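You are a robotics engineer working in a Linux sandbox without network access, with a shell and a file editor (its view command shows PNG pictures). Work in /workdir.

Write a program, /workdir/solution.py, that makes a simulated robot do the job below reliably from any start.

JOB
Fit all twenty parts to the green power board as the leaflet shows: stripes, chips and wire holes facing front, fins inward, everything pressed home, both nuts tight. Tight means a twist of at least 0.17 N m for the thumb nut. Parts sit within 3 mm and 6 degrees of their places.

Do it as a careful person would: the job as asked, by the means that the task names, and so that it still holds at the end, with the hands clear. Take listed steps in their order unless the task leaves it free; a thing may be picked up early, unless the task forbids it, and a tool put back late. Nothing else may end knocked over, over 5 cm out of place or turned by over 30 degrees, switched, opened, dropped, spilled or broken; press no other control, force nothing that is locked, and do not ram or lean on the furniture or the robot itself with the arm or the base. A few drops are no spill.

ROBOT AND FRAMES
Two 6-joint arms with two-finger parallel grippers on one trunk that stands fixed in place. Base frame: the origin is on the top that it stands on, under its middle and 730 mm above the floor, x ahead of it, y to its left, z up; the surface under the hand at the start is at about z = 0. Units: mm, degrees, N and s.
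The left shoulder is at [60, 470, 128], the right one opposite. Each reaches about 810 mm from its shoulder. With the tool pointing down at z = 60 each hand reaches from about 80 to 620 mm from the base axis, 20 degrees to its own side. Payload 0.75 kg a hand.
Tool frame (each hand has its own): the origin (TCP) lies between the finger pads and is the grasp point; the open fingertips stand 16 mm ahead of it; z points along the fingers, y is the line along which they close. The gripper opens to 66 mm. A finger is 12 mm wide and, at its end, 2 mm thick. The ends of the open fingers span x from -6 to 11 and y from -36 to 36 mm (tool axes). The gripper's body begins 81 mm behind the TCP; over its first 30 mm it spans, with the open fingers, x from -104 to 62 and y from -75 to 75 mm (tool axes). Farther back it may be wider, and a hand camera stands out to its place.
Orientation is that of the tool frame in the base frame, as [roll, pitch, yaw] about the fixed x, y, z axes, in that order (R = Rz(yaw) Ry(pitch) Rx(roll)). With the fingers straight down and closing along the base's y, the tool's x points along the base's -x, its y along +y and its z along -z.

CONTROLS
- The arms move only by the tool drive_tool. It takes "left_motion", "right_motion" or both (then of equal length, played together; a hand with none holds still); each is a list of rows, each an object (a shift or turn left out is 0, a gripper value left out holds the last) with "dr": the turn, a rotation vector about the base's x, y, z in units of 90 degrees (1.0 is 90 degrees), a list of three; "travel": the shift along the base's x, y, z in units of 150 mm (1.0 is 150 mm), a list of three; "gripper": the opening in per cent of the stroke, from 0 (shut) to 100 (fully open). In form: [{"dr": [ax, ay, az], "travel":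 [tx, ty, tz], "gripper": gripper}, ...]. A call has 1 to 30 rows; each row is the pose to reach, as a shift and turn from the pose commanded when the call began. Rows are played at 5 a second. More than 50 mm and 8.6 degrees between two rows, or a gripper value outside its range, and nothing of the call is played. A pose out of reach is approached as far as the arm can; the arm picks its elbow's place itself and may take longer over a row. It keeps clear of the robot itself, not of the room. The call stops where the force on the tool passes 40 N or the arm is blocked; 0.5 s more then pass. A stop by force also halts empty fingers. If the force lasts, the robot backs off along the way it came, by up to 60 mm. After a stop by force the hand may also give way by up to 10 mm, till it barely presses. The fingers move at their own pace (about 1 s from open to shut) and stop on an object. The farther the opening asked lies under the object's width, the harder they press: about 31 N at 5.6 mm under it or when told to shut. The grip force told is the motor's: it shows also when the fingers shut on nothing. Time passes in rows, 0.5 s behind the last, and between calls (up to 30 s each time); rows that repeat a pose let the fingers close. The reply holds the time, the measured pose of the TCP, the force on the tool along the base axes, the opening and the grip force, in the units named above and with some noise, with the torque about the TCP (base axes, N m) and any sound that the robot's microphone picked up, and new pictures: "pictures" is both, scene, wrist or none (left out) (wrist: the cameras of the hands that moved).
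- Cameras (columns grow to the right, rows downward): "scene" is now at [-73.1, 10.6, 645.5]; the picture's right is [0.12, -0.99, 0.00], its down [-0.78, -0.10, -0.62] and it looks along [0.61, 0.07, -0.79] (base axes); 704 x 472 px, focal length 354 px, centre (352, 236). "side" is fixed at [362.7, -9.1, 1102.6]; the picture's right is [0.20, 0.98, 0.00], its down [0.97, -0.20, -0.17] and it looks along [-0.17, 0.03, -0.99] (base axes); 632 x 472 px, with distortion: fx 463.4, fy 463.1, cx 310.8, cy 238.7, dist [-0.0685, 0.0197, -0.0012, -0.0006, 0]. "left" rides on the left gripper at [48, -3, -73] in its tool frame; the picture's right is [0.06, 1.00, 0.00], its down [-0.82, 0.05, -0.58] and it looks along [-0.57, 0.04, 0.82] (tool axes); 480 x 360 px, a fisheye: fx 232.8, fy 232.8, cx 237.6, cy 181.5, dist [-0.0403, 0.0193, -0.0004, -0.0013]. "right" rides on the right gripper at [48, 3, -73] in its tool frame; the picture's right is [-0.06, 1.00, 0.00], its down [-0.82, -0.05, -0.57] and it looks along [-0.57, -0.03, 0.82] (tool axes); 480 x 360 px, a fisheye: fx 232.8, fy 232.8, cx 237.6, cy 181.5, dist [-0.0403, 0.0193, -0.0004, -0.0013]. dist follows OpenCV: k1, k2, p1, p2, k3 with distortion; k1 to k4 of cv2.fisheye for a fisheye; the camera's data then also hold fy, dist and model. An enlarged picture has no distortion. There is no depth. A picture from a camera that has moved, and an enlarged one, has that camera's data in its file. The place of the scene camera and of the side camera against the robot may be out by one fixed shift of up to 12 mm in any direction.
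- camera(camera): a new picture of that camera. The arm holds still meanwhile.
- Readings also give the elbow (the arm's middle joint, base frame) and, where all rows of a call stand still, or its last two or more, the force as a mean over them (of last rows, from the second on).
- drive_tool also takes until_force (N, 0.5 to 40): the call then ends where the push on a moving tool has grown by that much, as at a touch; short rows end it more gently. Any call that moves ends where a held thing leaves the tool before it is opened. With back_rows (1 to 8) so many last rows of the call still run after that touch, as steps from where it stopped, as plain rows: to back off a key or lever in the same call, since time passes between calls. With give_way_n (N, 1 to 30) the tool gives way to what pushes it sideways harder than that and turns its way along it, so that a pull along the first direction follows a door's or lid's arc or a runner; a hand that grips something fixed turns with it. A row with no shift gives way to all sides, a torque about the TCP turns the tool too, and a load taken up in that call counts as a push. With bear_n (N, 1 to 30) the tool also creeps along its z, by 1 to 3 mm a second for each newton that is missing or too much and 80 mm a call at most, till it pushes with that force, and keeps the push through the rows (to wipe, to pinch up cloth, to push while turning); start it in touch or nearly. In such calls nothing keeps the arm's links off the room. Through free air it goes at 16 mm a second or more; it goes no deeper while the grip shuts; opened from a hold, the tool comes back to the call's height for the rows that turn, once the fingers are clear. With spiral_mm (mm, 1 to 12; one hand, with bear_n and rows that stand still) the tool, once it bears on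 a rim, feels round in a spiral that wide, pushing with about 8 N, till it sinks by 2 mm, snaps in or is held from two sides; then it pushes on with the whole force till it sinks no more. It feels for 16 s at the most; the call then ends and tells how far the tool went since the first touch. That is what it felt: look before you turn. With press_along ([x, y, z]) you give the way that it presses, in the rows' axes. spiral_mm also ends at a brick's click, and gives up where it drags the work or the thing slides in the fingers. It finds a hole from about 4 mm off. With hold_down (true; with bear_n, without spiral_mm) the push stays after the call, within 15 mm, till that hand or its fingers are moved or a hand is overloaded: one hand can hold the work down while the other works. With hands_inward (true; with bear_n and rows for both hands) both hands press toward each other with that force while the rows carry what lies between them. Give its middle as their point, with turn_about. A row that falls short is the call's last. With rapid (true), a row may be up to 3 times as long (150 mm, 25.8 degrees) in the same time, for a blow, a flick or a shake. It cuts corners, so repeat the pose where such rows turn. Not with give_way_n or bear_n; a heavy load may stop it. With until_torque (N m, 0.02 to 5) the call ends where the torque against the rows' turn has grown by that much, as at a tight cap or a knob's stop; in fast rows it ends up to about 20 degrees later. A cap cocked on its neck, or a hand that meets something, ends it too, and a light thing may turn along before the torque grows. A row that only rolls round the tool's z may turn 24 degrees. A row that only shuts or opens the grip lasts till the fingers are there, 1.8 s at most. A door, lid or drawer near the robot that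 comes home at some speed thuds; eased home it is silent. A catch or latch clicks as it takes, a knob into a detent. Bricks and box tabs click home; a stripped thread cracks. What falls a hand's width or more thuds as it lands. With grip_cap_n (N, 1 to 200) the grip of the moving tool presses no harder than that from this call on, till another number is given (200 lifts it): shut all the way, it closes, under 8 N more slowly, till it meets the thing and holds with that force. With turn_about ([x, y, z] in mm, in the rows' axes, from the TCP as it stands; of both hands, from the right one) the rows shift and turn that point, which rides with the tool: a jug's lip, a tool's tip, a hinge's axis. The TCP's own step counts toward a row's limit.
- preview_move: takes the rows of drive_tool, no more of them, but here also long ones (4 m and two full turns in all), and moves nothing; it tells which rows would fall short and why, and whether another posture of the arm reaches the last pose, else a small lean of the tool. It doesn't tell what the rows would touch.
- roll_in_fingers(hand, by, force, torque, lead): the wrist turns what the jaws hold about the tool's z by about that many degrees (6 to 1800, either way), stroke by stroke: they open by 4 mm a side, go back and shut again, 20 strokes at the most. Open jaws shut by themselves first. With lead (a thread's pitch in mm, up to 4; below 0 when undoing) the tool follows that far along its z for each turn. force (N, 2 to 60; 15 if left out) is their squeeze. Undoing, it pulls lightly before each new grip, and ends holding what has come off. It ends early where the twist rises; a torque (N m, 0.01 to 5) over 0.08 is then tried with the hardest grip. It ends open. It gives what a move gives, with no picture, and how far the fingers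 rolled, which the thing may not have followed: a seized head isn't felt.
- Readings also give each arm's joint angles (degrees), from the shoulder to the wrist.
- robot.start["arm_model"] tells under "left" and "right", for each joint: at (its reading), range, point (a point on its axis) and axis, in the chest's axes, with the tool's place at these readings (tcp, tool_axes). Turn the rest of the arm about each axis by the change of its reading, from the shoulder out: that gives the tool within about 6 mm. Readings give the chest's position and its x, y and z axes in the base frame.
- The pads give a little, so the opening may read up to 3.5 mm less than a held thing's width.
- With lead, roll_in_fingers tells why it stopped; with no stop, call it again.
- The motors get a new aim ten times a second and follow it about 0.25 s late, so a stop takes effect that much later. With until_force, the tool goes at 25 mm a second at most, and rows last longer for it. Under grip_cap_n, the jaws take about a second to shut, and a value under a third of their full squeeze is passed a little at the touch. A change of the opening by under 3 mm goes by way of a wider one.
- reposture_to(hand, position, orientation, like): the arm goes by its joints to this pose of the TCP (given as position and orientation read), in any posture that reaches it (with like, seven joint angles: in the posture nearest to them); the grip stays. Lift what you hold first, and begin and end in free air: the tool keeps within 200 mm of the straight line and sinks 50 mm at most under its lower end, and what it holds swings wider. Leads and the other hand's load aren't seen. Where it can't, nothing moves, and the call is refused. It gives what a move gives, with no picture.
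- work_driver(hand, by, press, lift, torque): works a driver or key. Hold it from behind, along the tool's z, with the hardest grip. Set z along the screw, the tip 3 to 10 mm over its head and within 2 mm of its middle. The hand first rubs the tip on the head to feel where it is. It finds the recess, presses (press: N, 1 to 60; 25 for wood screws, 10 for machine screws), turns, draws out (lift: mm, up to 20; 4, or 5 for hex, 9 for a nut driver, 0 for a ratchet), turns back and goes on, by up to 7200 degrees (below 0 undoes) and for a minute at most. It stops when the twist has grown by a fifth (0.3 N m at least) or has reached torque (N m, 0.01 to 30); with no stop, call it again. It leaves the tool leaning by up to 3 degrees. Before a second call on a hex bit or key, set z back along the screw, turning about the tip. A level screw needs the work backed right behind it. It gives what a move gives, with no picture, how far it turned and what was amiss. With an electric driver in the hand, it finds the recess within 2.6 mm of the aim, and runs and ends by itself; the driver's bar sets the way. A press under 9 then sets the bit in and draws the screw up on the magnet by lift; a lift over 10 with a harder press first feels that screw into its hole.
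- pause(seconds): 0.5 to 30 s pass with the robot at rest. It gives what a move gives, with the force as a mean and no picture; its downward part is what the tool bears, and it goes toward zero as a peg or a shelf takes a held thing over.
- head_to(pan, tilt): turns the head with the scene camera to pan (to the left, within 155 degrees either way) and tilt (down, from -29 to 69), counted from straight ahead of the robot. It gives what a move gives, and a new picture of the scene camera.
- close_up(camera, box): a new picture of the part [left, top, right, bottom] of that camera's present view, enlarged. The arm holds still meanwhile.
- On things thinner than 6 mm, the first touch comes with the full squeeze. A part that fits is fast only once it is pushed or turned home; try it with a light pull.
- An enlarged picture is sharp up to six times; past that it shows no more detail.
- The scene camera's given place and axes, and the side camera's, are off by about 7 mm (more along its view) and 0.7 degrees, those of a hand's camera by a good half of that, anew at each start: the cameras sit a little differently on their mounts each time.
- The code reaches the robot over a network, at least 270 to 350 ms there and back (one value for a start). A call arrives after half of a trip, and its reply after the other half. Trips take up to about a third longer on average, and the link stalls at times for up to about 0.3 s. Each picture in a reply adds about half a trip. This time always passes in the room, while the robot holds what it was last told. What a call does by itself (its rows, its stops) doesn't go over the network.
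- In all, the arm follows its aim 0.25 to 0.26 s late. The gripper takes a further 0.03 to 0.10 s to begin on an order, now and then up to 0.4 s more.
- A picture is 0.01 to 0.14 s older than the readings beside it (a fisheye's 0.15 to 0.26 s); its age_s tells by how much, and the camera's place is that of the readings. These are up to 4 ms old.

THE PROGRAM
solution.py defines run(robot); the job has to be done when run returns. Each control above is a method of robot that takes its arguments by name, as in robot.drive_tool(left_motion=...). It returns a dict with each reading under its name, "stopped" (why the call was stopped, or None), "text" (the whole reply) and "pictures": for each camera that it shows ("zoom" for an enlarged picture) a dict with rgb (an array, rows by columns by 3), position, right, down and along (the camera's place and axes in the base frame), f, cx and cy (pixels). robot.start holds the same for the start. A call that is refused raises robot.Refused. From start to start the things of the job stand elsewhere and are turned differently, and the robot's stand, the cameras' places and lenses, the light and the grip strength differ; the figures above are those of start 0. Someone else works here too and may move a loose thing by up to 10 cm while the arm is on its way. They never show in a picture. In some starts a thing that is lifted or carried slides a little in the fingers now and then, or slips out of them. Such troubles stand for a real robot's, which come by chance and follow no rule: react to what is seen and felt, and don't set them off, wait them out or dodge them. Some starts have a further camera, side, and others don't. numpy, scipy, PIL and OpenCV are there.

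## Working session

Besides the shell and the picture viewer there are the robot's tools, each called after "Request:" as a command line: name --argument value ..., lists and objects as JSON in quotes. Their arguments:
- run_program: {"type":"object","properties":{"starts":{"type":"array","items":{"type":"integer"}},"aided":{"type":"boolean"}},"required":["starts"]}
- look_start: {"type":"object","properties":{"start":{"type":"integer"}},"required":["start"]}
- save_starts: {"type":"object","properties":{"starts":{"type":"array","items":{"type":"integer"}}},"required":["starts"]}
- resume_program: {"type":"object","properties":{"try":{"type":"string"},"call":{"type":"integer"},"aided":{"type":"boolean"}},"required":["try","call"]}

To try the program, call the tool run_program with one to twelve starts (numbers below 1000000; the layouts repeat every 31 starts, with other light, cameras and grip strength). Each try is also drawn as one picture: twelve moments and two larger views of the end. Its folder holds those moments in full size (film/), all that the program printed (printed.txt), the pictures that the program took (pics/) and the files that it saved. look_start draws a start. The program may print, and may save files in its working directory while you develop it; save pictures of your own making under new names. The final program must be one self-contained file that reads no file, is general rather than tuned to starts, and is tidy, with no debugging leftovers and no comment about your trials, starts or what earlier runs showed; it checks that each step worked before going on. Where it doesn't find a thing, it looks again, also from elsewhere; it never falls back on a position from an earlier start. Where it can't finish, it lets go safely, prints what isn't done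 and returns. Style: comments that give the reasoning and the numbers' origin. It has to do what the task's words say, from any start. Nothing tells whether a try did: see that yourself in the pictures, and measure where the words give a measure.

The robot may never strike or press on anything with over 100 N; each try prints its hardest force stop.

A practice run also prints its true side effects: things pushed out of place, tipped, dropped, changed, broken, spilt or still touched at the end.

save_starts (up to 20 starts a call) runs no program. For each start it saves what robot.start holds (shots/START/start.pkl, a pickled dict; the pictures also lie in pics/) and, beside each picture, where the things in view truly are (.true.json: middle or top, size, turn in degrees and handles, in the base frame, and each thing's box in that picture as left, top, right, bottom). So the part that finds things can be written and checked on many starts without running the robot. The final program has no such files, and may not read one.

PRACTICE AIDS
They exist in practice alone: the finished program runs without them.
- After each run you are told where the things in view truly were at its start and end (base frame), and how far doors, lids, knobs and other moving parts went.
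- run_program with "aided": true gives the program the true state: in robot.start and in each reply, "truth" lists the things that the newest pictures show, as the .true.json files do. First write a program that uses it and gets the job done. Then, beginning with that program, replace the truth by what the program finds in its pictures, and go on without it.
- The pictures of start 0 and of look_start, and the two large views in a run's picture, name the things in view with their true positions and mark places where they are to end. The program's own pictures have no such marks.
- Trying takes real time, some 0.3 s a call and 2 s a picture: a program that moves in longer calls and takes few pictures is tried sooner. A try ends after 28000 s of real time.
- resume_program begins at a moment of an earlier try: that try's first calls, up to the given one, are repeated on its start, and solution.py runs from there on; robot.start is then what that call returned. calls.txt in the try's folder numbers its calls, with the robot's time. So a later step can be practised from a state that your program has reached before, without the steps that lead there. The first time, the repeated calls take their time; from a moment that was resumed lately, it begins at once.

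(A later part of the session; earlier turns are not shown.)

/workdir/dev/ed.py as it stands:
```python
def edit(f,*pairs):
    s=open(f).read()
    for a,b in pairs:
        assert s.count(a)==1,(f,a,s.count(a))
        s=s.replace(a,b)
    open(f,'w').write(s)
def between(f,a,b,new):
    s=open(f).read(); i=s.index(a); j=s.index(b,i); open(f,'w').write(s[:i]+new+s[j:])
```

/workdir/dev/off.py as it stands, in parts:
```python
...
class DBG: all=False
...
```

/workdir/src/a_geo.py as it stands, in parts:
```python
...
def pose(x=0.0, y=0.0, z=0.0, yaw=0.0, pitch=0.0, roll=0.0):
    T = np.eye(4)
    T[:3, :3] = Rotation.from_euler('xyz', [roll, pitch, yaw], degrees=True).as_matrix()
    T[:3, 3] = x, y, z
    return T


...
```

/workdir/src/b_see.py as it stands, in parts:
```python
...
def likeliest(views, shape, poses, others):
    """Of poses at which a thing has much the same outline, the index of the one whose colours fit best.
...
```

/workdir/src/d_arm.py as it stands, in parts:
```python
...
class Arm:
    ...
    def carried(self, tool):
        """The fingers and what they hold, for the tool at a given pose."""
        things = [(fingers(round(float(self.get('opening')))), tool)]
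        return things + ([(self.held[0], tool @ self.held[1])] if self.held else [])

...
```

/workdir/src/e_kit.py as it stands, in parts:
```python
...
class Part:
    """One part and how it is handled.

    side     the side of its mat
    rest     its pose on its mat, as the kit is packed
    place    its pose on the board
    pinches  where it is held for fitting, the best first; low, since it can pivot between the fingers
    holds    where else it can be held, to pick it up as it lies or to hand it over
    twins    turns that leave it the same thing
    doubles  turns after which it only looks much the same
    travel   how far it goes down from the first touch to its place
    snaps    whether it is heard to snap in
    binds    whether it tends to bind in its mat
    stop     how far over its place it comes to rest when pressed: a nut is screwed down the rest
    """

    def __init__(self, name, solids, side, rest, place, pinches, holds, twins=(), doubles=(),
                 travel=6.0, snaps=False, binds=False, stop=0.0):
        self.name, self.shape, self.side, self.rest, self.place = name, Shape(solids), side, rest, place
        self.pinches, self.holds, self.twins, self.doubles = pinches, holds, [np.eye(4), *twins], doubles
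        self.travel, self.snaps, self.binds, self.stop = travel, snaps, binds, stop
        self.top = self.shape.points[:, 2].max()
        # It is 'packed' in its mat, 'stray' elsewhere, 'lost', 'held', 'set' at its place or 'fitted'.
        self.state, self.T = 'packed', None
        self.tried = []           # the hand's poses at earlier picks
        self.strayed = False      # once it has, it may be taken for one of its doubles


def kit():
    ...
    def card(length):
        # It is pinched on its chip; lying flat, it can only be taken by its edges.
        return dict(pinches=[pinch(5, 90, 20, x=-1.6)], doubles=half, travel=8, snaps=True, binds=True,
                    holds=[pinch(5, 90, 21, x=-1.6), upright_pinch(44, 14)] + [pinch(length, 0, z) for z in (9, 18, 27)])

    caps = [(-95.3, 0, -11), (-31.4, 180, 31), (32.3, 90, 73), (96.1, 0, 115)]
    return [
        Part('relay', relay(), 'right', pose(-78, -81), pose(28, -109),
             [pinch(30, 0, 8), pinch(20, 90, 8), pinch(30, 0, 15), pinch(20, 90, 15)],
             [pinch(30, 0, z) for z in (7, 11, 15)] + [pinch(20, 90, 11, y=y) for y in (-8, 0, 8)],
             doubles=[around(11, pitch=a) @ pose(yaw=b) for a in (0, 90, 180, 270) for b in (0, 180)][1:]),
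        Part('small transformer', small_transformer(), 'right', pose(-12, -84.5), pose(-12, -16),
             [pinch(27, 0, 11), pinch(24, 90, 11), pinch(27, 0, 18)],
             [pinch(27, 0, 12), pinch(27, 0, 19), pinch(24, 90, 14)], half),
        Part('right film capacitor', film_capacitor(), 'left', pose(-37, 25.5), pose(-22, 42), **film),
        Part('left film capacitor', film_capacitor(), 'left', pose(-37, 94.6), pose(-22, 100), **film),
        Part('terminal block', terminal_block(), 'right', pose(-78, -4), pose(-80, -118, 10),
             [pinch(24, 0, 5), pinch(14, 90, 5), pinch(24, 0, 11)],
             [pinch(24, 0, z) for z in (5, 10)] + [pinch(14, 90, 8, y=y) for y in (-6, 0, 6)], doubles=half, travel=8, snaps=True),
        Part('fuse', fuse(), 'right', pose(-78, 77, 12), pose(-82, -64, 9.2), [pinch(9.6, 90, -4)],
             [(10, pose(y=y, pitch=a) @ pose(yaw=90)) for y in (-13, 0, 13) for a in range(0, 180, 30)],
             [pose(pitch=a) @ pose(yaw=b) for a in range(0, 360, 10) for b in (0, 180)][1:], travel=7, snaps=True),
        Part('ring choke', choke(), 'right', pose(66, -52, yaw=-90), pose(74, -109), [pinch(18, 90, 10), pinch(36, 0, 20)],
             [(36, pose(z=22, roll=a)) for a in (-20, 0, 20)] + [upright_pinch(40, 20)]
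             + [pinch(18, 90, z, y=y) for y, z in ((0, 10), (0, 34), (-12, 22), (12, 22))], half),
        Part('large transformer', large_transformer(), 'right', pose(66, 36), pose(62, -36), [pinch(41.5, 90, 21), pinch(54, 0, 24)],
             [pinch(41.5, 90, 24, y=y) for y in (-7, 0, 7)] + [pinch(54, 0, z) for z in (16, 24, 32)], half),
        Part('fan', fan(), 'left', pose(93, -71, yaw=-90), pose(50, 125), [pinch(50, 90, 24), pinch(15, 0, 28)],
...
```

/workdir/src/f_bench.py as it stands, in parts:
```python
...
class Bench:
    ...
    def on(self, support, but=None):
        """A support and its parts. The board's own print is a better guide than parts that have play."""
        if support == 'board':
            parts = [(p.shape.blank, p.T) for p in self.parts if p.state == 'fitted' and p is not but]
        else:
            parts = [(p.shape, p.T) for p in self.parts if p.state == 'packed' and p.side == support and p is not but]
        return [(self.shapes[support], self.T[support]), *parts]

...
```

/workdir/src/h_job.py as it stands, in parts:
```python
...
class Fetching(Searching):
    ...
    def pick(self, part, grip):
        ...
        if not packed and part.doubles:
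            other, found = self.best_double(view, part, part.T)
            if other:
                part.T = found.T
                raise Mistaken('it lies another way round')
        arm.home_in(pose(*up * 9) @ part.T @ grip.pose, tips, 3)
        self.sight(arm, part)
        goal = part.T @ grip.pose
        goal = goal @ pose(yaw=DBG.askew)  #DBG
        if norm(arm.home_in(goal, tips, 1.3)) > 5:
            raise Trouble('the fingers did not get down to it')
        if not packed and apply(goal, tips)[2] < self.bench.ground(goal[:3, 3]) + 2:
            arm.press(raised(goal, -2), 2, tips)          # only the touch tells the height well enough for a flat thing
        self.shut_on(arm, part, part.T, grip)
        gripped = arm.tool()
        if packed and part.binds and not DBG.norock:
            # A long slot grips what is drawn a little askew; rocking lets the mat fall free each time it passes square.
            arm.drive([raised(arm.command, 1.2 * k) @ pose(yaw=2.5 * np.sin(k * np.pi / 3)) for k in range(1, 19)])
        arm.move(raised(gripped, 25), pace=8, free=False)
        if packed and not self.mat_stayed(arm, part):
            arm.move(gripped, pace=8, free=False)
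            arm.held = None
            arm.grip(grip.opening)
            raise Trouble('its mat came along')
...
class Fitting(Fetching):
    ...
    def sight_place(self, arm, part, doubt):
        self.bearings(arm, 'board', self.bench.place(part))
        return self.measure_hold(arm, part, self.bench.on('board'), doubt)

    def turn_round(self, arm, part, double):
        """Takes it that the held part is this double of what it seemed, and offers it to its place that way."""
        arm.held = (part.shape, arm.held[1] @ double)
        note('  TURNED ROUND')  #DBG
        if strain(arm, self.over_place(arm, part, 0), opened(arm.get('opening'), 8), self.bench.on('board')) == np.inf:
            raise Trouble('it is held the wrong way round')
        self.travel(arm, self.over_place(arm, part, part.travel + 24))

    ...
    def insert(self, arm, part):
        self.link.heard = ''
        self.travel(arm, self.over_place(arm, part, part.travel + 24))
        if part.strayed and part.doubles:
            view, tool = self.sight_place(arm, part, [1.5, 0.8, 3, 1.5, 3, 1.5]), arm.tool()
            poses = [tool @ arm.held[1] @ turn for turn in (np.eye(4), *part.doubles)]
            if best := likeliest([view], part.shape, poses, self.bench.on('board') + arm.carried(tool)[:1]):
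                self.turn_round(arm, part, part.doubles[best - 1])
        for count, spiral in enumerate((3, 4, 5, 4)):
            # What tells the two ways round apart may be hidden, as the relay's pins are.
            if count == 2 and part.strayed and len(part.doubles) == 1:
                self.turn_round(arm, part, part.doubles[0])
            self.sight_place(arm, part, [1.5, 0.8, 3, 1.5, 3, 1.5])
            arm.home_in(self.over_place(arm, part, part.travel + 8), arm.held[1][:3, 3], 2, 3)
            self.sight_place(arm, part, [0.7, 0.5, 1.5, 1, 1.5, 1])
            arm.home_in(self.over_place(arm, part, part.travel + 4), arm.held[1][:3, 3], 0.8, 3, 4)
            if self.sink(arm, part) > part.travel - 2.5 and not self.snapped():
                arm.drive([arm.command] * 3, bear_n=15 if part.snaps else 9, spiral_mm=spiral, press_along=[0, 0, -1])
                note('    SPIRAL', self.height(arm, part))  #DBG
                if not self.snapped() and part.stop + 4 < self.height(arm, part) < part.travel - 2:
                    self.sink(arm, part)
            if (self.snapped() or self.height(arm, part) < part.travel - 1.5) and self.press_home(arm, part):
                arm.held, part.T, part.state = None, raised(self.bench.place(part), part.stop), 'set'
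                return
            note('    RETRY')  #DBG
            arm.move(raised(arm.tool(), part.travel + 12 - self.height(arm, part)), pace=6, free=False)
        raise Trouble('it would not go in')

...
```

```bash
cd /workdir/dev; cat > /tmp/e1.py <<'EOF'
from ed import *
edit('/workdir/src/h_job.py',
("""        if part.strayed and part.doubles:
            view, tool = self.sight_place(arm, part, [1.5, 0.8, 3, 1.5, 3, 1.5]), arm.tool()
            poses = [tool @ arm.held[1] @ turn for turn in (np.eye(4), *part.doubles)]
            if best := likeliest([view], part.shape, poses, self.bench.on('board') + arm.carried(tool)[:1]):
                self.turn_round(arm, part, part.doubles[best - 1])
""","""        upright = [turn for turn in part.doubles if turn[2, 2] > 0.99]
        if part.strayed and upright:
            view, tool = self.sight_place(arm, part, [1.5, 0.8, 3, 1.5, 3, 1.5]), arm.tool()
            poses = [tool @ arm.held[1] @ turn for turn in (np.eye(4), *upright)]
            if best := likeliest([view], part.shape, poses, self.bench.on('board') + arm.carried(tool)[:1]):
                self.turn_round(arm, part, upright[best - 1])
"""),
("""            if count == 2 and part.strayed and len(part.doubles) == 1:
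                self.turn_round(arm, part, part.doubles[0])
""","""            if count == 2 and part.strayed and part.keyed:
                self.turn_round(arm, part, pose(yaw=180))
"""),
("if packed and part.binds and not DBG.norock:","if packed and part.binds:"),
("        goal = goal @ pose(yaw=DBG.askew)  #DBG\n",""))
edit('/workdir/src/e_kit.py',
("""    snaps    whether it is heard to snap in
""","""    snaps    whether it is heard to snap in
    keyed    whether it only goes home the right way round
"""),
("travel=6.0, snaps=False, binds=False, stop=0.0):","travel=6.0, snaps=False, keyed=False, binds=False, stop=0.0):"),
("self.travel, self.snaps, self.binds, self.stop = travel, snaps, binds, stop","self.travel, self.snaps, self.keyed, self.binds, self.stop = travel, snaps, keyed, binds, stop"),
("doubles=half, travel=8, snaps=True, binds=True,","doubles=half, travel=8, snaps=True, keyed=True, binds=True,"),
("for b in (0, 180)][1:]),\n        Part('small","for b in (0, 180)][1:], keyed=True),\n        Part('small"),
("for y in (-6, 0, 6)], doubles=half, travel=8, snaps=True),","for y in (-6, 0, 6)],\n             doubles=half, travel=8, snaps=True, keyed=True),"))
EOF
PYTHONPATH=. python /tmp/e1.py; cat bench_loc.py; cat cases.py; cat lib.py | head -60
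```

```text
import os; os.environ['OMP_NUM_THREADS']='1'; os.environ['OPENBLAS_NUM_THREADS']='1'
from cases import *
import sys,time,multiprocessing as mp
cv2.setNumThreads(1)
C=list(cases([os.path.basename(p) for p in sorted(glob.glob('/workdir/runs/'+sys.argv[1]+'_*')) if os.path.exists(p+'/log.txt')]))
def one(k):
    t=time.time(); job,part,view,close,spot=load(C[k]); ways=ways_to_lie(part.shape); known=job.bench.everything(part)
    found=job.candidates(view,part,spot,ways); ok=job.settle(part,view,close,[f.T for f in found],ways); fit=job.last; T=fit.T
    e=explained(close,part.shape,T,known); e0=explained(view,part.shape,found[0].T,known)
    print(k,C[k][1][:12],'OK' if ok is not None else '--','head q%.2f g%.2f'%(found[0].quality,e0[1]),'| q%.2f m%d g%.2f'%(fit.quality,fit.merit,e[1]),'gap %.1f'%gap(apply(T,part.shape.points),known),apply(T,part.shape.middle).round(),T[2,:3].round(1),'%.0fs'%(time.time()-t),flush=True)
    close.name=str(k); im=overlay(close,[(part.shape,T)],known,scale=1,crop=True); im.thumbnail((240,240)); ImageDraw.Draw(im).text((2,2),str(k),fill=(255,255,0)); return im
ks=[int(a) for a in sys.argv[2:]] or range(len(C))
with mp.Pool(2) as p: sheet(p.map(one,ks,1),width=1500)
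from off import *
def cases(runs):
    for r in runs:
        L=open(f'/workdir/runs/{r}/log.txt').read().split('\n'); name=None; g=None
        sts=sorted(glob.glob(f'/workdir/runs/{r}/s*.state'))
        for l in L:
            m=re.search(r'(DROPPED|GRIP) ([a-z ]+[a-z]( \d)?)',l)
            if m: name=m.group(2)
            if 'fit guess' in l: g=int(l.split()[0])
            if 'fit found' in l:
                n=int(l.split()[0]); st=[s for s in sts if int(os.path.basename(s)[1:5])<=n][-1]
                yield r,name,g,n,st
def load(c):
    r,name,g,n,st=c
    job=job_from(pickle.load(open(st,'rb'))); b=job.bench; part=next(p for p in b.parts if p.name==name); part.state='lost'
    view=saved(f'/workdir/runs/{r}/f{g:04d}_guess.pkl'); close=saved(f'/workdir/runs/{r}/f{n:04d}_found.pkl')
    ray=view.rays(view.size[None]/2.); d=cast(b.everything(part),view.T[:3,3],ray)[0][0]
    return job,part,view,close,view.T[:3,3]+ray[0]*min(d,1200)
if __name__=='__main__':
    for k,c in enumerate(cases([os.path.basename(p) for p in sorted(glob.glob('/workdir/runs/03[3-6]_*')) if os.path.exists(p+'/log.txt')])): print(k,c[0][:3],c[0][-2:],c[1][:12],c[2],c[3],end=' | ')
import json, os, sys, pickle, glob
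import numpy as np
from PIL import Image, ImageDraw
PF='/workdir/dev/params.json'
PV=json.load(open(PF)) if os.path.exists(PF) else {}
USED={}
def P(n,d):
    USED[n]=d
    return PV.get(n,d)
def note(*a):
    if os.environ.get("NOTE"): print("   ",*a,flush=True)
for _f in ('a_geo','b_see','c_models'):
    exec(compile(open(f'/workdir/src/{_f}.py').read(),f'/workdir/src/{_f}.py','exec'))
np.set_printoptions(precision=2,suppress=True,linewidth=160)
def saveP(): json.dump({k:round(float(v),3) for k,v in PV.items()},open(PF,'w'),indent=0,sort_keys=True)
def pic(path):
    path=path.replace('.png','')
    c=json.load(open(path+'.json')); c['rgb']=np.array(Image.open(path+'.png').convert('RGB'))
    return c
def view(path,T=None):
    c=pic(path); v=View(c,camera_pose(c) if T is None else T); v.name=os.path.basename(path); v.pic=c; return v
def overlay(v,things,others=[],scale=2,gamma=0.7,crop=False,rot=False):
    t=Trace(v,things,others,spacing=3,most=5000)
    im=Image.fromarray((255*(v.pic['rgb']/255)**gamma).astype(np.uint8)).resize(tuple(int(x) for x in v.size*scale),Image.BICUBIC)
    d=ImageDraw.Draw(im)
    if len(t.points):
        o,w=t.measure(5); ok=(w*(np.abs(o)<1.2)).max(1)>0.25
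        for p,k in zip(t.pixels*scale,ok): d.rectangle([p[0]-.9,p[1]-.9,p[0]+.4,p[1]+.4],fill=(0,255,255) if k else (255,0,0))
        if crop:
            a=t.pixels.min(0)*scale-25;b=t.pixels.max(0)*scale+25; im=im.crop((*a.astype(int),*b.astype(int)))
    if rot: im=im.rotate(180)
    ImageDraw.Draw(im).text((2,2),v.name,fill=(255,255,0))
    return im
def sheet(ims,out='/workdir/tmp/m.png',width=1500):
    x=y=h=0;pos=[]
    for i in ims:
        if x+i.width>width and x: x=0;y+=h;h=0
        pos.append((x,y));x+=i.width;h=max(h,i.height)
    W=Image.new('RGB',(max(p[0]+i.width for p,i in zip(pos,ims)),y+h))
    for p,i in zip(pos,ims): W.paste(i,p)
    W.save(out)
def bundle(obs,free,iters=(6,4,3,2,1.5,1,1,.8,.8),psig=1.5,verbose=True):
    """obs: dicts(view, make (-> solids, world frame), others, group (shared camera step), sigma, pivot)."""
    groups=[]
    for o in obs:
        if o['group'] not in groups: groups.append(o['group'])
    G=len(groups); n=len(free); acc={g:np.zeros(6) for g in groups}
    p0=np.array([PV.get(k,USED[k]) for k in free],float)
    for k,v in zip(free,p0): PV[k]=v
    for blur in iters:
        cache={}
        for o in obs:
            m=o['make']
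            if m not in cache:
                sh=Shape(m()); D=[]
                for k in free:
                    PV[k]+=.01; D.append((np.vstack([s.points for s in m()])-sh.points)/.01); PV[k]-=.01
                cache[m]=(sh,np.array(D).reshape(n,-1,3))
        rows=[];offs=[];wts=[]
        for o in obs:
```

```bash
cd /workdir/dev; time NOTE=1 timeout 560 python bench_loc.py '037' 2>&1 | grep -v "fit tested\|likeliest" | cut -c1-170
```

```text
      doubles [0.92 0.87 0.83 0.81 0.9  0.9  0.77 0.82] {0: 1.0, 1: 1.0, 2: 0.0, 3: 0.0, 4: -1.0, 5: -1.0, 7: -0.8}
0 relay OK head q0.91 g0.29 | q0.92 m359 g0.28 gap -3.5 [ 195. -123.    8.] [ 1.  -0.  -0.1] 4s
      doubles [0.93 0.92 0.95 0.93 0.93 0.93 0.93 0.95] {0: 0.0, 1: 0.0, 2: -1.0, 3: -1.0, 4: -0.9, 5: -0.9, 6: 1.0, 7: 1.0}
1 relay OK head q0.93 g0.32 | q0.93 m377 g0.31 gap -0.1 [175. -50.  10.] [ 1.  0. -0.] 4s
      doubles [0.92 0.93 0.72 0.7 ] {0: 1.0, 1: 0.0}
2 rear heat si OK head q0.91 g0.12 | q0.92 m793 g0.10 gap -1.9 [328. 415.  37.] [-0.  0. -1.] 9s
      doubles [0.9  0.89 0.76 0.75] {0: 0.0, 1: 0.8}
3 rear heat si OK head q0.87 g0.01 | q0.89 m509 g0.04 gap 4.1 [182.  57.  29.] [-0.  0. -1.] 10s
      doubles [0.92] {0: 0.0}
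4 fan OK head q1.00 g0.21 | q0.92 m672 g0.31 gap -2.3 [414. 252.  29.] [ 1.   0.  -0.2] 3s
      doubles [0.82 0.56] {0: 0.0}
6 terminal blo OK head q0.88 g0.09 | q0.82 m134 g0.13 gap -1.1 [ 242. -147.    7.] [1.  0.1 0. ] 4s
      doubles [0.73] {0: 1.0}
5 ring choke OK head q0.83 g0.06 | q0.73 m182 g0.07 gap -1.0 [ 554. -269.    9.] [-1.   0.  -0.1] 8s
      doubles [0.99 0.89 0.26 0.25] {0: 0.0, 1: 0.0}
7 front heat s OK head q0.92 g0.14 | q0.99 m1498 g0.16 gap -2.7 [258. 212.  18.] [0.9 0.  0.4] 9s
      doubles [0.97 0.97 0.73 0.71] {0: 0.8, 1: -0.8}
8 front heat s OK head q0.91 g0.12 | q0.97 m1070 g0.06 gap -2.1 [136.  -9.  13.] [-1. -0. -0.] 9s
      doubles [0.96] {0: 0.0}
9 clamp bar OK head q1.00 g0.21 | q0.96 m1429 g0.19 gap -6.7 [394. 331.  18.] [ 0.1 -0.  -1. ] 3s
      doubles [1.   0.78] {0: 0.0}
11 red card OK head q1.00 g0.35 | q1.00 m562 g0.31 gap -0.6 [ 308. -204.   34.] [ 0.4 -0.   0.9] 3s
      doubles [0.96] {0: 0.0}
10 large transf OK head q0.89 g0.16 | q0.96 m716 g0.12 gap 0.8 [ 264. -115.   26.] [-0. -0.  1.] 6s
      doubles [1.   0.77] {0: 0.0}
12 red card OK head q0.98 g0.34 | q1.00 m604 g0.32 gap -1.0 [ 307. -203.   33.] [ 0.4 -0.   0.9] 3s
      doubles [0.78 0.6 ] {0: 0.0}
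13 red card OK head q0.84 g0.26 | q0.78 m315 g0.32 gap -4.3 [ 312. -203.   20.] [ 0.9 -0.4  0.2] 3s
      doubles [0.66 0.58] {0: 0.0, 1: 0.0}
14 red card OK head q0.86 g0.26 | q0.66 m220 g0.24 gap -0.3 [ 309. -202.   24.] [0.9 0.3 0.3] 3s
      doubles [0.85 0.66] {0: 0.0}
15 red card OK head q0.66 g0.30 | q0.85 m489 g0.35 gap 0.1 [ 308. -202.   36.] [ 0.4 -0.   0.9] 5s
      doubles [0.89 0.77 0.21 0.2 ] {0: 0.0}
16 rear heat si OK head q0.85 g0.22 | q0.89 m1504 g0.24 gap 0.5 [351. 199.  37.] [ 0.8 -0.5 -0. ] 11s
      doubles [0.9  0.78 0.2  0.2 ] {0: 0.0, 1: -1.0}
17 rear heat si OK head q0.87 g0.24 | q0.90 m1510 g0.23 gap 0.3 [349. 200.  36.] [ 0.9 -0.5  0. ] 10s
      doubles [0.74] {0: 0.0}
19 right thumb  OK head q0.84 g0.27 | q0.74 m117 g0.33 gap 1.5 [285. 246.  13.] [ 0.8 -0.5 -0. ] 4s
      doubles [0.91] {0: 0.0}
20 right thumb  OK head q0.69 g0.17 | q0.91 m133 g0.27 gap 1.4 [183.  49.  13.] [-0.7  0.7  0. ] 4s
      doubles [0.92 0.8  0.2  0.21] {0: 0.0, 1: -1.0}
18 rear heat si OK head q0.87 g0.24 | q0.92 m1619 g0.24 gap 1.1 [348. 201.  36.] [ 0.9 -0.5 -0. ] 11s
      doubles [0.89] {0: 0.0}
21 right thumb  OK head q0.91 g0.29 | q0.89 m152 g0.32 gap -3.8 [174. -47.   8.] [-0.9  0.3 -0. ] 4s
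      doubles [0.94 0.94] {0: 1.0, 1: -1.0}
22 left film ca OK head q0.98 g0.15 | q0.94 m348 g0.21 gap -1.1 [298. 269.  22.] [ 1.   0.  -0.1] 4s
      doubles [0.88] {0: 0.0}
23 fuse OK head q0.84 g0.17 | q0.88 m111 g0.16 gap -1.0 [ 270. -175.    4.] [-1.   0.   0.2] 3s
      doubles [0.84] {0: 0.0}
24 fuse OK head q0.86 g0.18 | q0.84 m105 g0.16 gap -1.5 [ 274. -177.    4.] [-1.   0.   0.2] 3s
      doubles [0.8] {0: 0.0}
25 fuse OK head q0.85 g0.18 | q0.80 m94 g0.16 gap -1.2 [ 268. -175.    5.] [-1.   0.   0.2] 3s
      doubles [0.85] {0: 0.0}
26 fuse OK head q0.87 g0.17 | q0.85 m105 g0.16 gap -1.1 [ 270. -175.    4.] [-1.   0.   0.2] 3s
      doubles [0.91 0.72] {0: 0.0}
28 blue card OK head q0.97 g0.35 | q0.91 m1084 g0.36 gap 0.7 [ 255. -231.   19.] [ 1.  -0.  -0.1] 4s
      doubles [0.93 0.85 0.78 0.88 0.88 0.91 0.91 0.87 0.9  0.76 0.71 0.86] {0: 0.7, 1: -0.5, 3: -1.0, 4: -0.8, 5: -0.1, 6: 0.4, 7: -0.4, 8: -1.0, 11: 0.0}
27 striped capa OK head q0.87 g0.14 | q0.93 m378 g0.22 gap -0.5 [322. 123.  47.] [ 0. -0. -1.] 7s
      doubles [0.63 0.64 0.48 0.5 ] {0: 0.0, 1: 1.0}
29 front heat s -- head q0.63 g0.05 | q0.64 m180 g0.01 gap -5.1 [348. 295.  56.] [ 0.1 -1.  -0.1] 10s
      doubles [1.   1.   0.74 0.76] {0: 1.0, 1: -1.0}
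30 front heat s OK head q0.94 g0.15 | q1.00 m541 g-0.05 gap -0.6 [108.  51.  14.] [-1. -0.  0.] 9s
      doubles [0.41 0.36 0.17 0.18] {0: -1.0, 1: 0.0}
31 front heat s -- head q0.32 g0.20 | q0.36 m205 g0.21 gap 3.8 [517. -50.  40.] [ 0.7 -0.3  0.7] 9s
      doubles [1.   1.   0.78 0.78] {0: -1.0, 1: 1.0}
32 front heat s OK head q0.95 g0.15 | q1.00 m523 g-0.05 gap -2.6 [109.  51.  12.] [-1. -0.  0.] 9s
      doubles [0.2  0.21 0.06 0.04] {0: 0.0, 1: -1.0}
33 front heat s -- head q0.13 g0.07 | q0.20 m22 g-0.06 gap -3.1 [147. 513.  27.] [-0.2  0.2  1. ] 9s
      doubles [0.43 0.4  0.36 0.39] {0: -0.9, 1: 0.0, 2: 0.0, 3: -0.8}
34 front heat s -- head q0.39 g0.17 | q0.40 m200 g0.23 gap -0.6 [520. -62.  40.] [ 0.2 -0.5  0.8] 9s
      doubles [0.99 0.99 0.79 0.79] {0: 1.0, 1: -1.0}
35 front heat s OK head q0.93 g0.16 | q0.99 m540 g-0.05 gap -2.7 [109.  51.  12.] [-1.  0.  0.] 9s
      doubles [0.49 0.4  0.16 0.17] {0: -1.0, 1: 0.0}
36 front heat s -- head q0.32 g0.18 | q0.40 m267 g0.23 gap -7.0 [521. -44.  25.] [ 0.7 -0.2  0.6] 10s
      doubles [0.92] {0: 1.0}
37 small transf OK head q0.85 g0.21 | q0.92 m332 g0.26 gap 0.2 [ 274. -176.   13.] [-1. -0. -0.] 5s
      doubles [0.91] {0: 1.0}
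38 small transf OK head q0.87 g0.26 | q0.91 m339 g0.27 gap -0.7 [186. -49.  12.] [-1. -0. -0.] 6s
      doubles [0.91] {0: 1.0}
39 small transf OK head q0.88 g0.25 | q0.91 m340 g0.28 gap 0.3 [182. -49.  13.] [-1. -0. -0.] 6s
      doubles [0.91] {0: 1.0}
40 small transf OK head q0.92 g0.25 | q0.91 m328 g0.28 gap 0.1 [186.  33.  12.] [-1.   0.  -0.1] 6s
      doubles [1.] {0: 0.0}
41 fan OK head q1.00 g0.21 | q1.00 m746 g0.27 gap 0.3 [438. 298.  39.] [ 1. -0.  0.] 3s
      doubles [0.77] {0: 1.0}
42 ring choke OK head q0.82 g0.06 | q0.77 m193 g0.06 gap -0.0 [ 383. -178.   10.] [-1.  -0.  -0.1] 8s
      doubles [0.72] {0: 0.0}
43 ring choke OK head q0.81 g0.06 | q0.72 m183 g0.07 gap 0.1 [ 393. -189.   10.] [ 1.   0.  -0.1] 9s
      doubles [0.99 0.99 0.94 0.91 0.99 0.99 0.91 0.93] {0: 0.0, 1: 0.0, 2: -1.0, 3: -1.0, 4: -0.7, 5: 0.6, 6: -1.0, 7: -1.0}
45 relay OK head q0.92 g0.27 | q0.99 m332 g0.24 gap -1.6 [ 189. -320.   27.] [-0. -0. -1.] 4s
      doubles [0.74] {0: 1.0}
44 ring choke OK head q0.82 g0.13 | q0.74 m237 g0.12 gap 1.4 [191.  49.  12.] [-1.  -0.  -0.1] 8s
      doubles [0.93 0.66 0.48 0.5  0.79 0.78 0.78 0.79 0.79 0.8  0.42 0.52] {0: 1.0}
46 striped capa OK head q0.92 g0.25 | q0.93 m655 g0.28 gap -3.1 [334. 262.  14.] [-0.9 -0.3 -0.1] 5s
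      doubles [0.82] {0: 1.0}
47 large transf OK head q0.91 g0.16 | q0.82 m490 g0.15 gap 0.7 [ 365. -126.   28.] [ 0. -1.  0.] 6s
      doubles [1.   1.   0.68 0.73] {0: 1.0, 1: -0.8}
48 rear heat si OK head q0.98 g0.19 | q1.00 m1808 g0.20 gap -0.8 [366. 409.  29.] [-1.  -0.   0.2] 10s
      doubles [0.97 0.97 0.73 0.8 ] {0: 0.2, 1: 0.0}
49 rear heat si OK head q0.88 g-0.07 | q0.97 m1657 g0.11 gap 3.8 [139.  62.  19.] [-1.  0. -0.] 10s
      doubles [0.98 0.98 0.72 0.72] {0: -1.0, 1: 0.5}
50 rear heat si OK head q0.88 g-0.07 | q0.98 m907 g0.01 gap -0.1 [139.  54.  15.] [-1.  0.  0.] 10s
      doubles [0.98 0.98 0.74 0.75] {0: -1.0, 1: 1.0}
51 rear heat si OK head q0.57 g0.11 | q0.98 m835 g0.01 gap -0.8 [139.  54.  15.] [-1.  0. -0.] 10s
      doubles [0.79 0.51] {0: 0.0}
52 terminal blo OK head q0.90 g0.27 | q0.79 m199 g0.29 gap -1.2 [ 199. -265.   20.] [1. 0. 0.] 4s
      doubles [0.79 0.51] {0: 0.0}
53 terminal blo OK head q0.88 g0.14 | q0.79 m152 g0.19 gap 1.7 [134. -54.   9.] [ 1.  0. -0.] 5s
      doubles [0.78 0.54] {0: 0.0}
54 terminal blo OK head q0.84 g0.16 | q0.78 m156 g0.20 gap -1.5 [138.  52.   6.] [ 1.  -0.   0.1] 5s
      doubles [0.7  0.53] {0: 0.0}
55 terminal blo OK head q0.92 g0.17 | q0.70 m120 g0.19 gap -0.9 [139.  51.   7.] [1.  0.  0.2] 5s
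real	3m3.720s
user	5m45.855s
sys	0m0.836s
```

View /workdir/tmp/m.png

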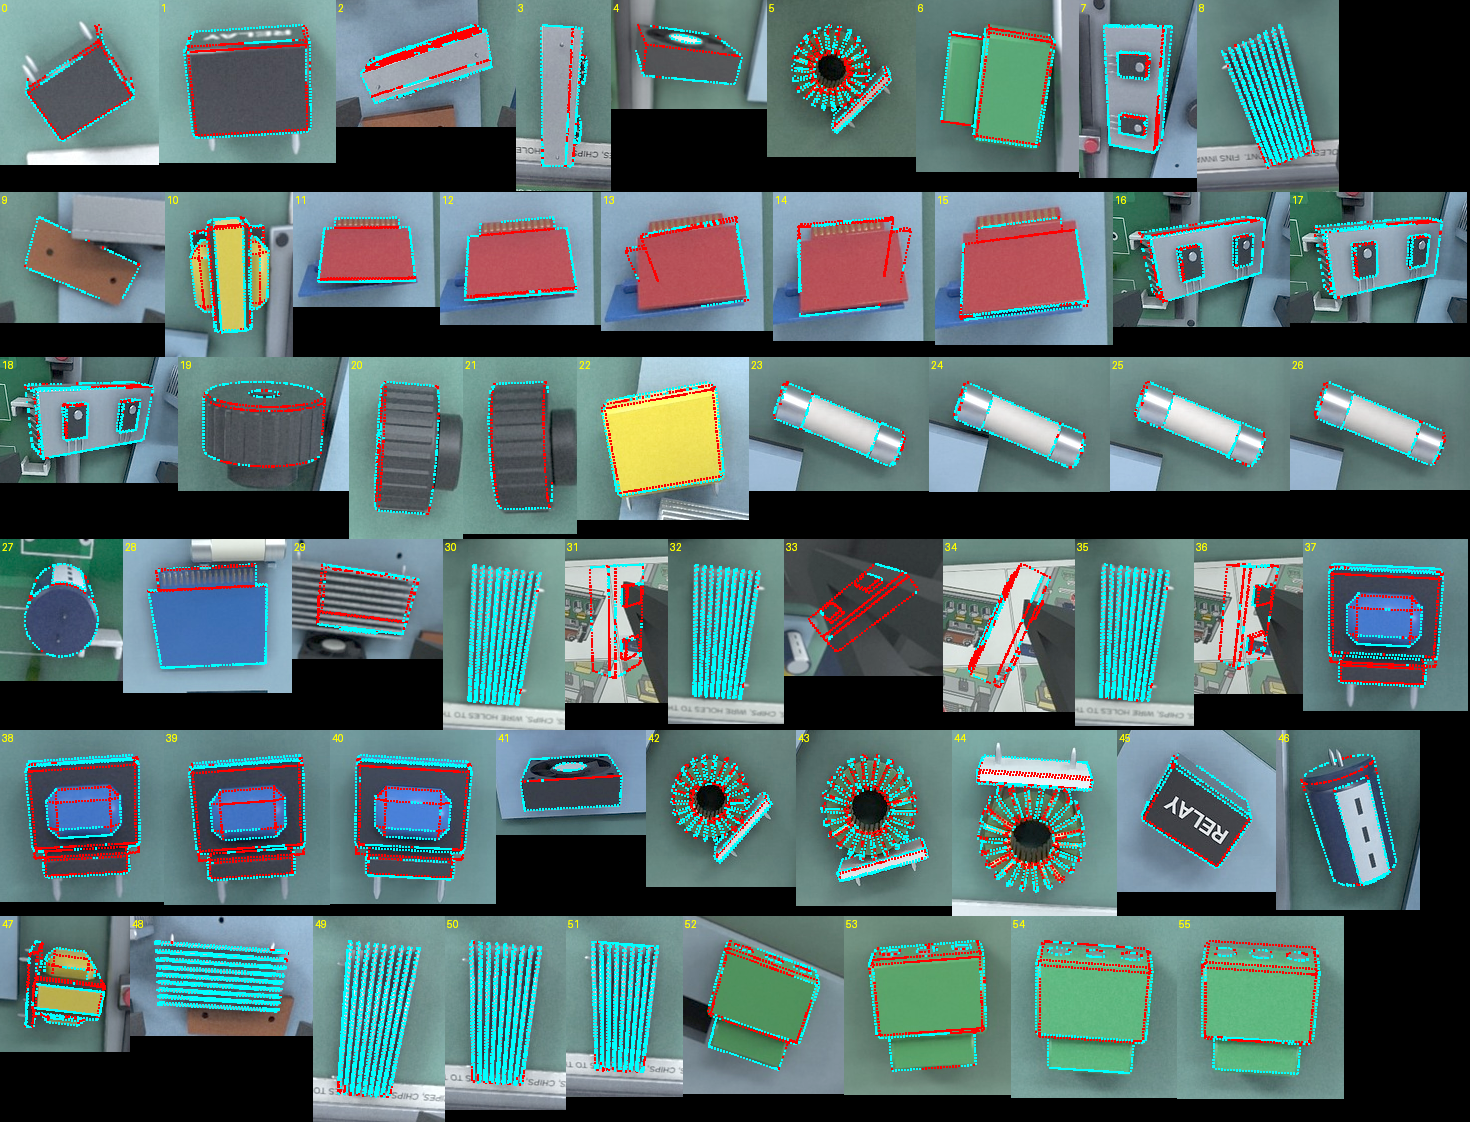

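```bash
cd /workdir; cat src/c_models.py | cut -c1-200
```

```text
# ------------------------------------------------------------------------------------------------
# The kit. Sizes were measured from enlarged pictures taken from several sides. The board's frame
# lies in the middle of its top face, x to the back and y to the left. A part's frame lies in the
# middle of the face that it stands on, and is parallel to the board's once the part is fitted.
# ------------------------------------------------------------------------------------------------

GREEN, FOAM, TABLE, SHADE = (40, 92, 58), (105, 140, 168), (68, 108, 94), (70, 75, 85)
WHITE, BLACK, HOLE, STEEL = (200, 205, 205), (36, 36, 40), (12, 12, 14), (145, 152, 165)
YELLOW, BLUE, NAVY, RED = (185, 165, 35), (35, 75, 160), (38, 46, 85), (150, 42, 48)
LIME, BROWN, BRASS, COPPER = (48, 140, 70), (128, 64, 40), (120, 100, 25), (150, 95, 50)


# Where the pins of each kind of part stand, and so its holes in the board.
PINS = {'relay': [(6, 11), (-6, 11), (0, -11)], 'film': [(0, -13.5), (0, 13.5)], 'striped': [(-5, 0), (5, 0)],
        'small': list(itertools.product((-10, 10), (-8, 8))), 'large': list(itertools.product((-17, 17), (-15, 15))),
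        'choke': [(0, -12), (0, 12)], 'sink': [(0, -36), (0, 36)]}


def pins(kind):
    return [turned([(1, 0), (1, -5), (0.4, -6)], STEEL, traced=False, sides=12).moved(pose(x, y)) for x, y in PINS[kind]]


def relay():
    return [box(P('relay.x', 10), P('relay.y', 15), (0, P('relay.h', 22)), BLACK, P('relay.b', 1)), *pins('relay')]


def film_capacitor():
    return [box(P('film.x', 7.5), P('film.y', 16), (0, P('film.h', 25)), YELLOW, P('film.b', 1)), *pins('film')]


def large_transformer():
    top = P('lT.h', 44)
    return [box(P('lT.bx', 20), P('lT.by', 20), (0, P('lT.bh', 4)), BLACK, P('lT.bb', 0.6)),
            box(P('lT.x', 9), P('lT.y', 26.7), (P('lT.z', 4), top - 0.2), BLACK, P('lT.b', 1)),
            box(P('lT.tx', 6), P('lT.ty', 27), (4, top), YELLOW, 0.2),
            box(P('lT.cx', 22), P('lT.cy', 18), (P('lT.c0', 11), P('lT.c1', 36)), YELLOW, P('lT.cb', 4)), *pins('large')]


def small_transformer():
    top = P('sT.h', 25)
    return [box(P('sT.bx', 12.5), P('sT.by', 11), (0, P('sT.bh', 3)), BLACK, P('sT.bb', 0.6)),
            box(P('sT.x', 5.5), P('sT.y', 13.2), (P('sT.z', 3), top - 0.2), BLACK, P('sT.b', 1)),
            box(P('sT.tx', 3.5), P('sT.ty', 13.5), (3, top), BLUE, 0.2),
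            box(P('sT.cx', 12), P('sT.cy', 9), (P('sT.c0', 7), P('sT.c1', 20)), BLUE, P('sT.cb', 2.5)), *pins('small')]


def choke():
    r, w, b, inner = P('chk.r', 17.8), P('chk.w', 9), P('chk.b', 1.5), P('chk.i', 7)
    loop = [(r, w - b), (r - b, w), (inner + b, w), (inner, w - b)]
    wire = Solid([(x, j * P('chk.t', 0.7), k * z) for x, z in loop for j in (-1, 1) for k in (-1, 1)], COPPER)
    ring = [wire.moved(pose(yaw=P('chk.a', 0) * 3 + k * 360 / 22)) for k in range(22)]
    ring.append(turned([(P('chk.cr', 16.3), k * P('chk.cw', 7.5)) for k in (-1, 1)], (60, 115, 75), traced=False))
    return [box(P('chk.bx', 10), P('chk.by', 16), (0, P('chk.bh', 3)), WHITE, P('chk.bb', 0.6)),
            *[s.moved(pose(0, 0, P('chk.z', 21), pitch=90)) for s in ring], *pins('choke')]


def striped_capacitor():
    r, h, b, s = P('cap.r', 15), P('cap.h', 45), P('cap.b', 1.2), P('cap.s', 26)
    stripe = [(r + 0.1, P('cap.s0', 3)), (r + 0.1, h - b), (r - b + 0.1, h + 0.05)]
    return [turned([(r, 0), (r, h - b), (r - b, h)], NAVY),
            turned(stripe, WHITE, start=180 - s, end=180 + s, sides=8),
            flat(np.vstack([arc(r - b + 0.1, h + 0.05, 180 - s, 180 + s, 8), [(-1, 0, h + 0.05)]]), WHITE),
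            disc(0, 0, h + 0.06, P('cap.d', 11.5), (170, 174, 184), 2), *pins('striped')]


def heat_sink():
    """Nine fins towards -x, with shade between their tips; the two transistors sit on the back."""
    y, h, back, thick = P('hs.y', 45), P('hs.h', 42), P('hs.back', 12), P('hs.fin', 1.6)
    lows = np.linspace(P('hs.low', 0.3), h - thick, 9)
    return [box((6, back), y, (lows[0], h), STEEL, 0.3), box((-11, 6), y - 0.3, (1, 41), SHADE, traced=False),
            *[box((P('hs.front', -12), 6 if k in (0, 8) else -11), y, (z, z + thick), STEEL) for k, z in enumerate(lows)],
            *[box((back, P('hs.tx', 16.5)), (k * P('hs.t0', 14), k * P('hs.t1', 30)), (P('hs.tz0', 10), P('hs.tz1', 31)),
                  BLACK, 0.6) for k in (-1, 1)], *pins('sink')]


def fan():
    side = P('fan.w', 7.5)
    hubs = [disc(0, 0, side, P('fan.hub', 8), WHITE).moved(pose(0, 0, 25, roll=r)) for r in (-90, 90)]
    return [box(P('fan.x', 25), side, (0, P('fan.h', 50)), BLACK), *hubs]


def clamp_bar():
    h = P('bar.h', 9)
    return [box(P('bar.x', 20), P('bar.y', 46), (0, h), BROWN),
            *[disc(0, k * P('bar.hy', 30), h, P('bar.hr', 3), HOLE) for k in (-1, 1)]]


def thumb_nut():
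    r, h, b = P('nut.r', 11.2), P('nut.h', 16), P('nut.b', 0.6)
    return [turned([(r, P('nut.z', 6)), (r, h - b), (r - b, h)], BLACK),
            turned([(P('nut.n', 6), 0), (P('nut.n', 6), 6)], BLACK, traced=False),
            disc(0, 0, h, P('nut.hole', 3), HOLE)]


def fuse():
    """Its frame lies in the middle of its axis."""
    r, end, cap = P('fuse.r', 5.1), P('fuse.l', 19), P('fuse.c', 10.5)
    caps = [turned([(r, k * cap), (r, k * (end - 0.9)), (r - 0.9, k * end)], STEEL) for k in (-1, 1)]
    tube = turned([(P('fuse.t', 4.9), -cap), (P('fuse.t', 4.9), cap)], (200, 195, 175))
    return [s.moved(pose(roll=90)) for s in (tube, *caps)]


def terminal_block():
    x, h = P('term.x', 7), P('term.h', 16)
    wires = [patch(0, k * P('term.p', 7.6), x, P('term.wh', 3), P('term.ww', 2.5), HOLE).moved(pose(0, 0, P('term.wz', 6), pitch=-90))
             for k in (-1, 0, 1)]
    screws = [disc(P('term.sx', 0), k * P('term.p', 7.6), h + P('term.sz', 0.3), P('term.sr', 2.3), STEEL) for k in (-1, 0, 1)]
    return [box(x, P('term.y', 12.5), (0, h), LIME, P('term.b', 0.8)), box(P('term.tx', 4), P('term.ty', 9.5), (P('term.tz', -8), 0), LIME), *wires, *screws]


def blue_card():
    t = P('card.t', 0.8)
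    return [box(t, P('blue.y', 25), (0, P('blue.h', 30)), BLUE, 0.2), box(t, P('blue.ty', 21), (-8, 0), BLUE),
            box((P('card.cx', -3.3), -t), (P('blue.c0', -6), P('blue.c1', 14)), (P('blue.cz0', 12), P('blue.cz1', 20)), BLACK, 0.5)]


def red_card():
    t = P('card.t', 0.8)
    return [box(t, P('red.y', 19), (0, P('red.h', 30)), RED, 0.2), box(t, P('red.ty', 15), (-8, 0), RED),
            box((P('card.cx', -3.3), -t), (P('red.c0', -5), P('red.c1', 11)), (P('red.cz0', 12), P('red.cz1', 20)), BLACK, 0.5)]


def board():
    solids = [box(P('pcb.x', 100), P('pcb.y', 140), (-1.6, 0), GREEN),
              box(106, 146, (-10, -2), (60, 62, 68), traced=False),
              box(117, 159, (-22, -11), (105, 112, 125), traced=False),
              box((-139, -117), 150, (-22, -21.5), WHITE, traced=False)]
    line = P('pcb.line', 0.3)

    def pads(x, y, places):
        for dx, dy in places:
            solids.extend([disc(x + dx, y + dy, 0, P('pcb.ring', 3), (165, 170, 170), 3), disc(x + dx, y + dy, 0, P('pcb.hole', 1.55), HOLE, 4)])

    def printed(x, y, half_x, half_y, places):
        solids.extend([patch(x, y, 0, half_x + line, half_y + line, WHITE), patch(x, y, 0, half_x - line, half_y - line, GREEN, 2)])
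        pads(x, y, places)

    for y in (115, 73, 31, -11):
        r = P('pcb.capr', 16)
        solids += [disc(-70, y, 0, r + line, WHITE),
                   flat(arc(r - line, 0, -P('pcb.capa', 125), P('pcb.capa', 125), 32) + (-70, y, 0), GREEN, 2)]
        pads(-70, y, PINS['striped'])
    for y in (100, 42):
        printed(-22, y, P('pcb.fx', 8.5), P('pcb.fy', 17), PINS['film'])
    for x in (26, 74):
        printed(x, 60, P('pcb.hx', 13), P('pcb.hy', 46), PINS['sink'])
    printed(-12, -16, P('pcb.sx', 13.5), P('pcb.sy', 14.5), PINS['small'])
    printed(62, -36, P('pcb.lx', 23), P('pcb.ly', 28), PINS['large'])
    printed(74, -109, P('pcb.cx', 12), P('pcb.cy', 19), PINS['choke'])
    printed(28, -109, P('pcb.rx', 11), P('pcb.ry', 16), PINS['relay'])
    for y in (P('post.y0', 30), P('post.y1', 90)):
        r, h, s, top = P('post.r', 4), P('post.h', 40), P('post.s', 2.5), P('post.top', 62)
        solids += [s.moved(pose(P('post.x', 50), y)) for s in (
            turned([(r, 0), (r, h)], BRASS, sides=6), turned([(s, h), (s, top - s), (0.7 * s, top - 0.3 * s), (0.1, top)], WHITE, sides=16))]
    for k in (-1, 1):
        x0, x1, x2, y0, y1, h = P('g.x0', 18), P('g.x1', 25.5), P('g.x2', 28.5), P('g.y0', 8), P('g.y1', 11), P('g.h', 14)
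        walls = [box((k * x1, k * x2), y1, (0, h), WHITE, P('g.b', 0.7))]
        walls += [box((k * x0, k * x1), (j * y0, j * y1), (0, h), WHITE, P('g.b', 0.7)) for j in (-1, 1)]
        solids += [s.moved(pose(P('g.x', 50), P('g.y', 124))) for s in walls]

    def socket(x, y, half_x, half_y, height, wall_x, wall_y, colour):
        solids.extend([box((x - half_x, x + half_x), (y - half_y, y + half_y), (0, height), colour),
                       patch(x, y, height, half_x - wall_x, half_y - wall_y, np.array(colour) * 0.4)])

    socket(P('sb.x', -14), P('sb.y', -100), P('s.hx', 5), P('sb.hy', 26), P('s.h', 8), P('s.wx', 3.5), P('s.wy', 4), WHITE)
    socket(P('sr.x', -47), P('sr.y', -94), P('s.hx', 5), P('sr.hy', 20), P('s.h', 8), P('s.wx', 3.5), P('s.wy', 4), WHITE)
    socket(P('st.x', -79), P('st.y', -118), P('st.hx', 8), P('st.hy', 13), P('st.h', 9), P('st.wx', 3), P('st.wy', 3), LIME)
    for k in (-1, 1):
        y0, y1, h = P('cl.y0', 11.5), P('cl.y1', 17.5), P('cl.h', 13)
        clip = [box((j * P('cl.x0', 5.3), j * P('cl.x1', 7.3)), (k * y0, k * y1), (0, h), BRASS, 0.4) for j in (-1, 1)]
        clip += [box(6, (k * y0, k * y1), (0, P('cl.z', 3)), BRASS),
                 box(P('cl.sx', 3), (k * P('cl.s0', 19.6), k * P('cl.s1', 21.6)), (0, P('cl.sh', 10)), BRASS, 0.4)]
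        solids += [s.moved(pose(P('cl.x', -79), P('cl.y', -65))) for s in clip]
    for k in (-1, 1):
        solids.append(box(11, (k * 136, k * 158), (-10, P('knob.h', 12)), RED, traced=False))
    return solids


def finger():
    """The finger on the tool's +y side with the grip shut: a wedge that meets the other at its tip."""
    tip = [(P('f.near', 7.3), 0, 16), (P('f.far', -2.4), 0, 16)]
    root = [(x, y, -25) for x in (P('f.nx', 16), P('f.fx', -16.5)) for y in (P('f.ny', 4), P('f.oy', 18))]
    knuckle = turned([(12, 6.5), (12, 28)], BLACK, traced=False, sides=16).moved(pose(13.5, 0, -49, roll=-90))
    shank = Solid([(x, y, z) for x, y0, z in ((16.5, 3.3, -24), (-17, 3.3, -24), (21, 6, -60), (-30, 6, -55), (21, 6, -80), (-21, 6, -80))
                   for y in (y0, 20 if z > -30 else 36)], BLACK, traced=False)
    return [Solid(tip + root, BLACK), knuckle, shank]


def finger_pair(opening):
    right = finger()
    left = [s.moved(np.diag([1, -1, 1, 1.0])) for s in right]
    return [s.moved(pose(y=opening / 2)) for s in right] + [s.moved(pose(y=-opening / 2)) for s in left]


def gripper_body():
    """What stands behind the fingers: the body as the robot's data give it, and the camera."""
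    return [box((-104, 62), 75, (-111, -81), BLACK), box((32, 76), 23, (-105, -62), BLACK)]


def mat(half_x, half_y):
    """Its frame lies in the middle of the foam's top face."""
    return [box(half_x, half_y, (P('mat.z', -10), 0), FOAM), box(half_x, half_y, (-14, P('mat.z', -10)), BLACK, traced=False)]


def table():
    """As much of its top as the hands reach, and the foot of the robot's mast, in the base frame."""
    return [box((40, 640), 600, (-20, 0), TABLE, traced=False),
            turned([(56, 0), (56, 20), (35, 150)], SHADE, traced=False, sides=16)]
```

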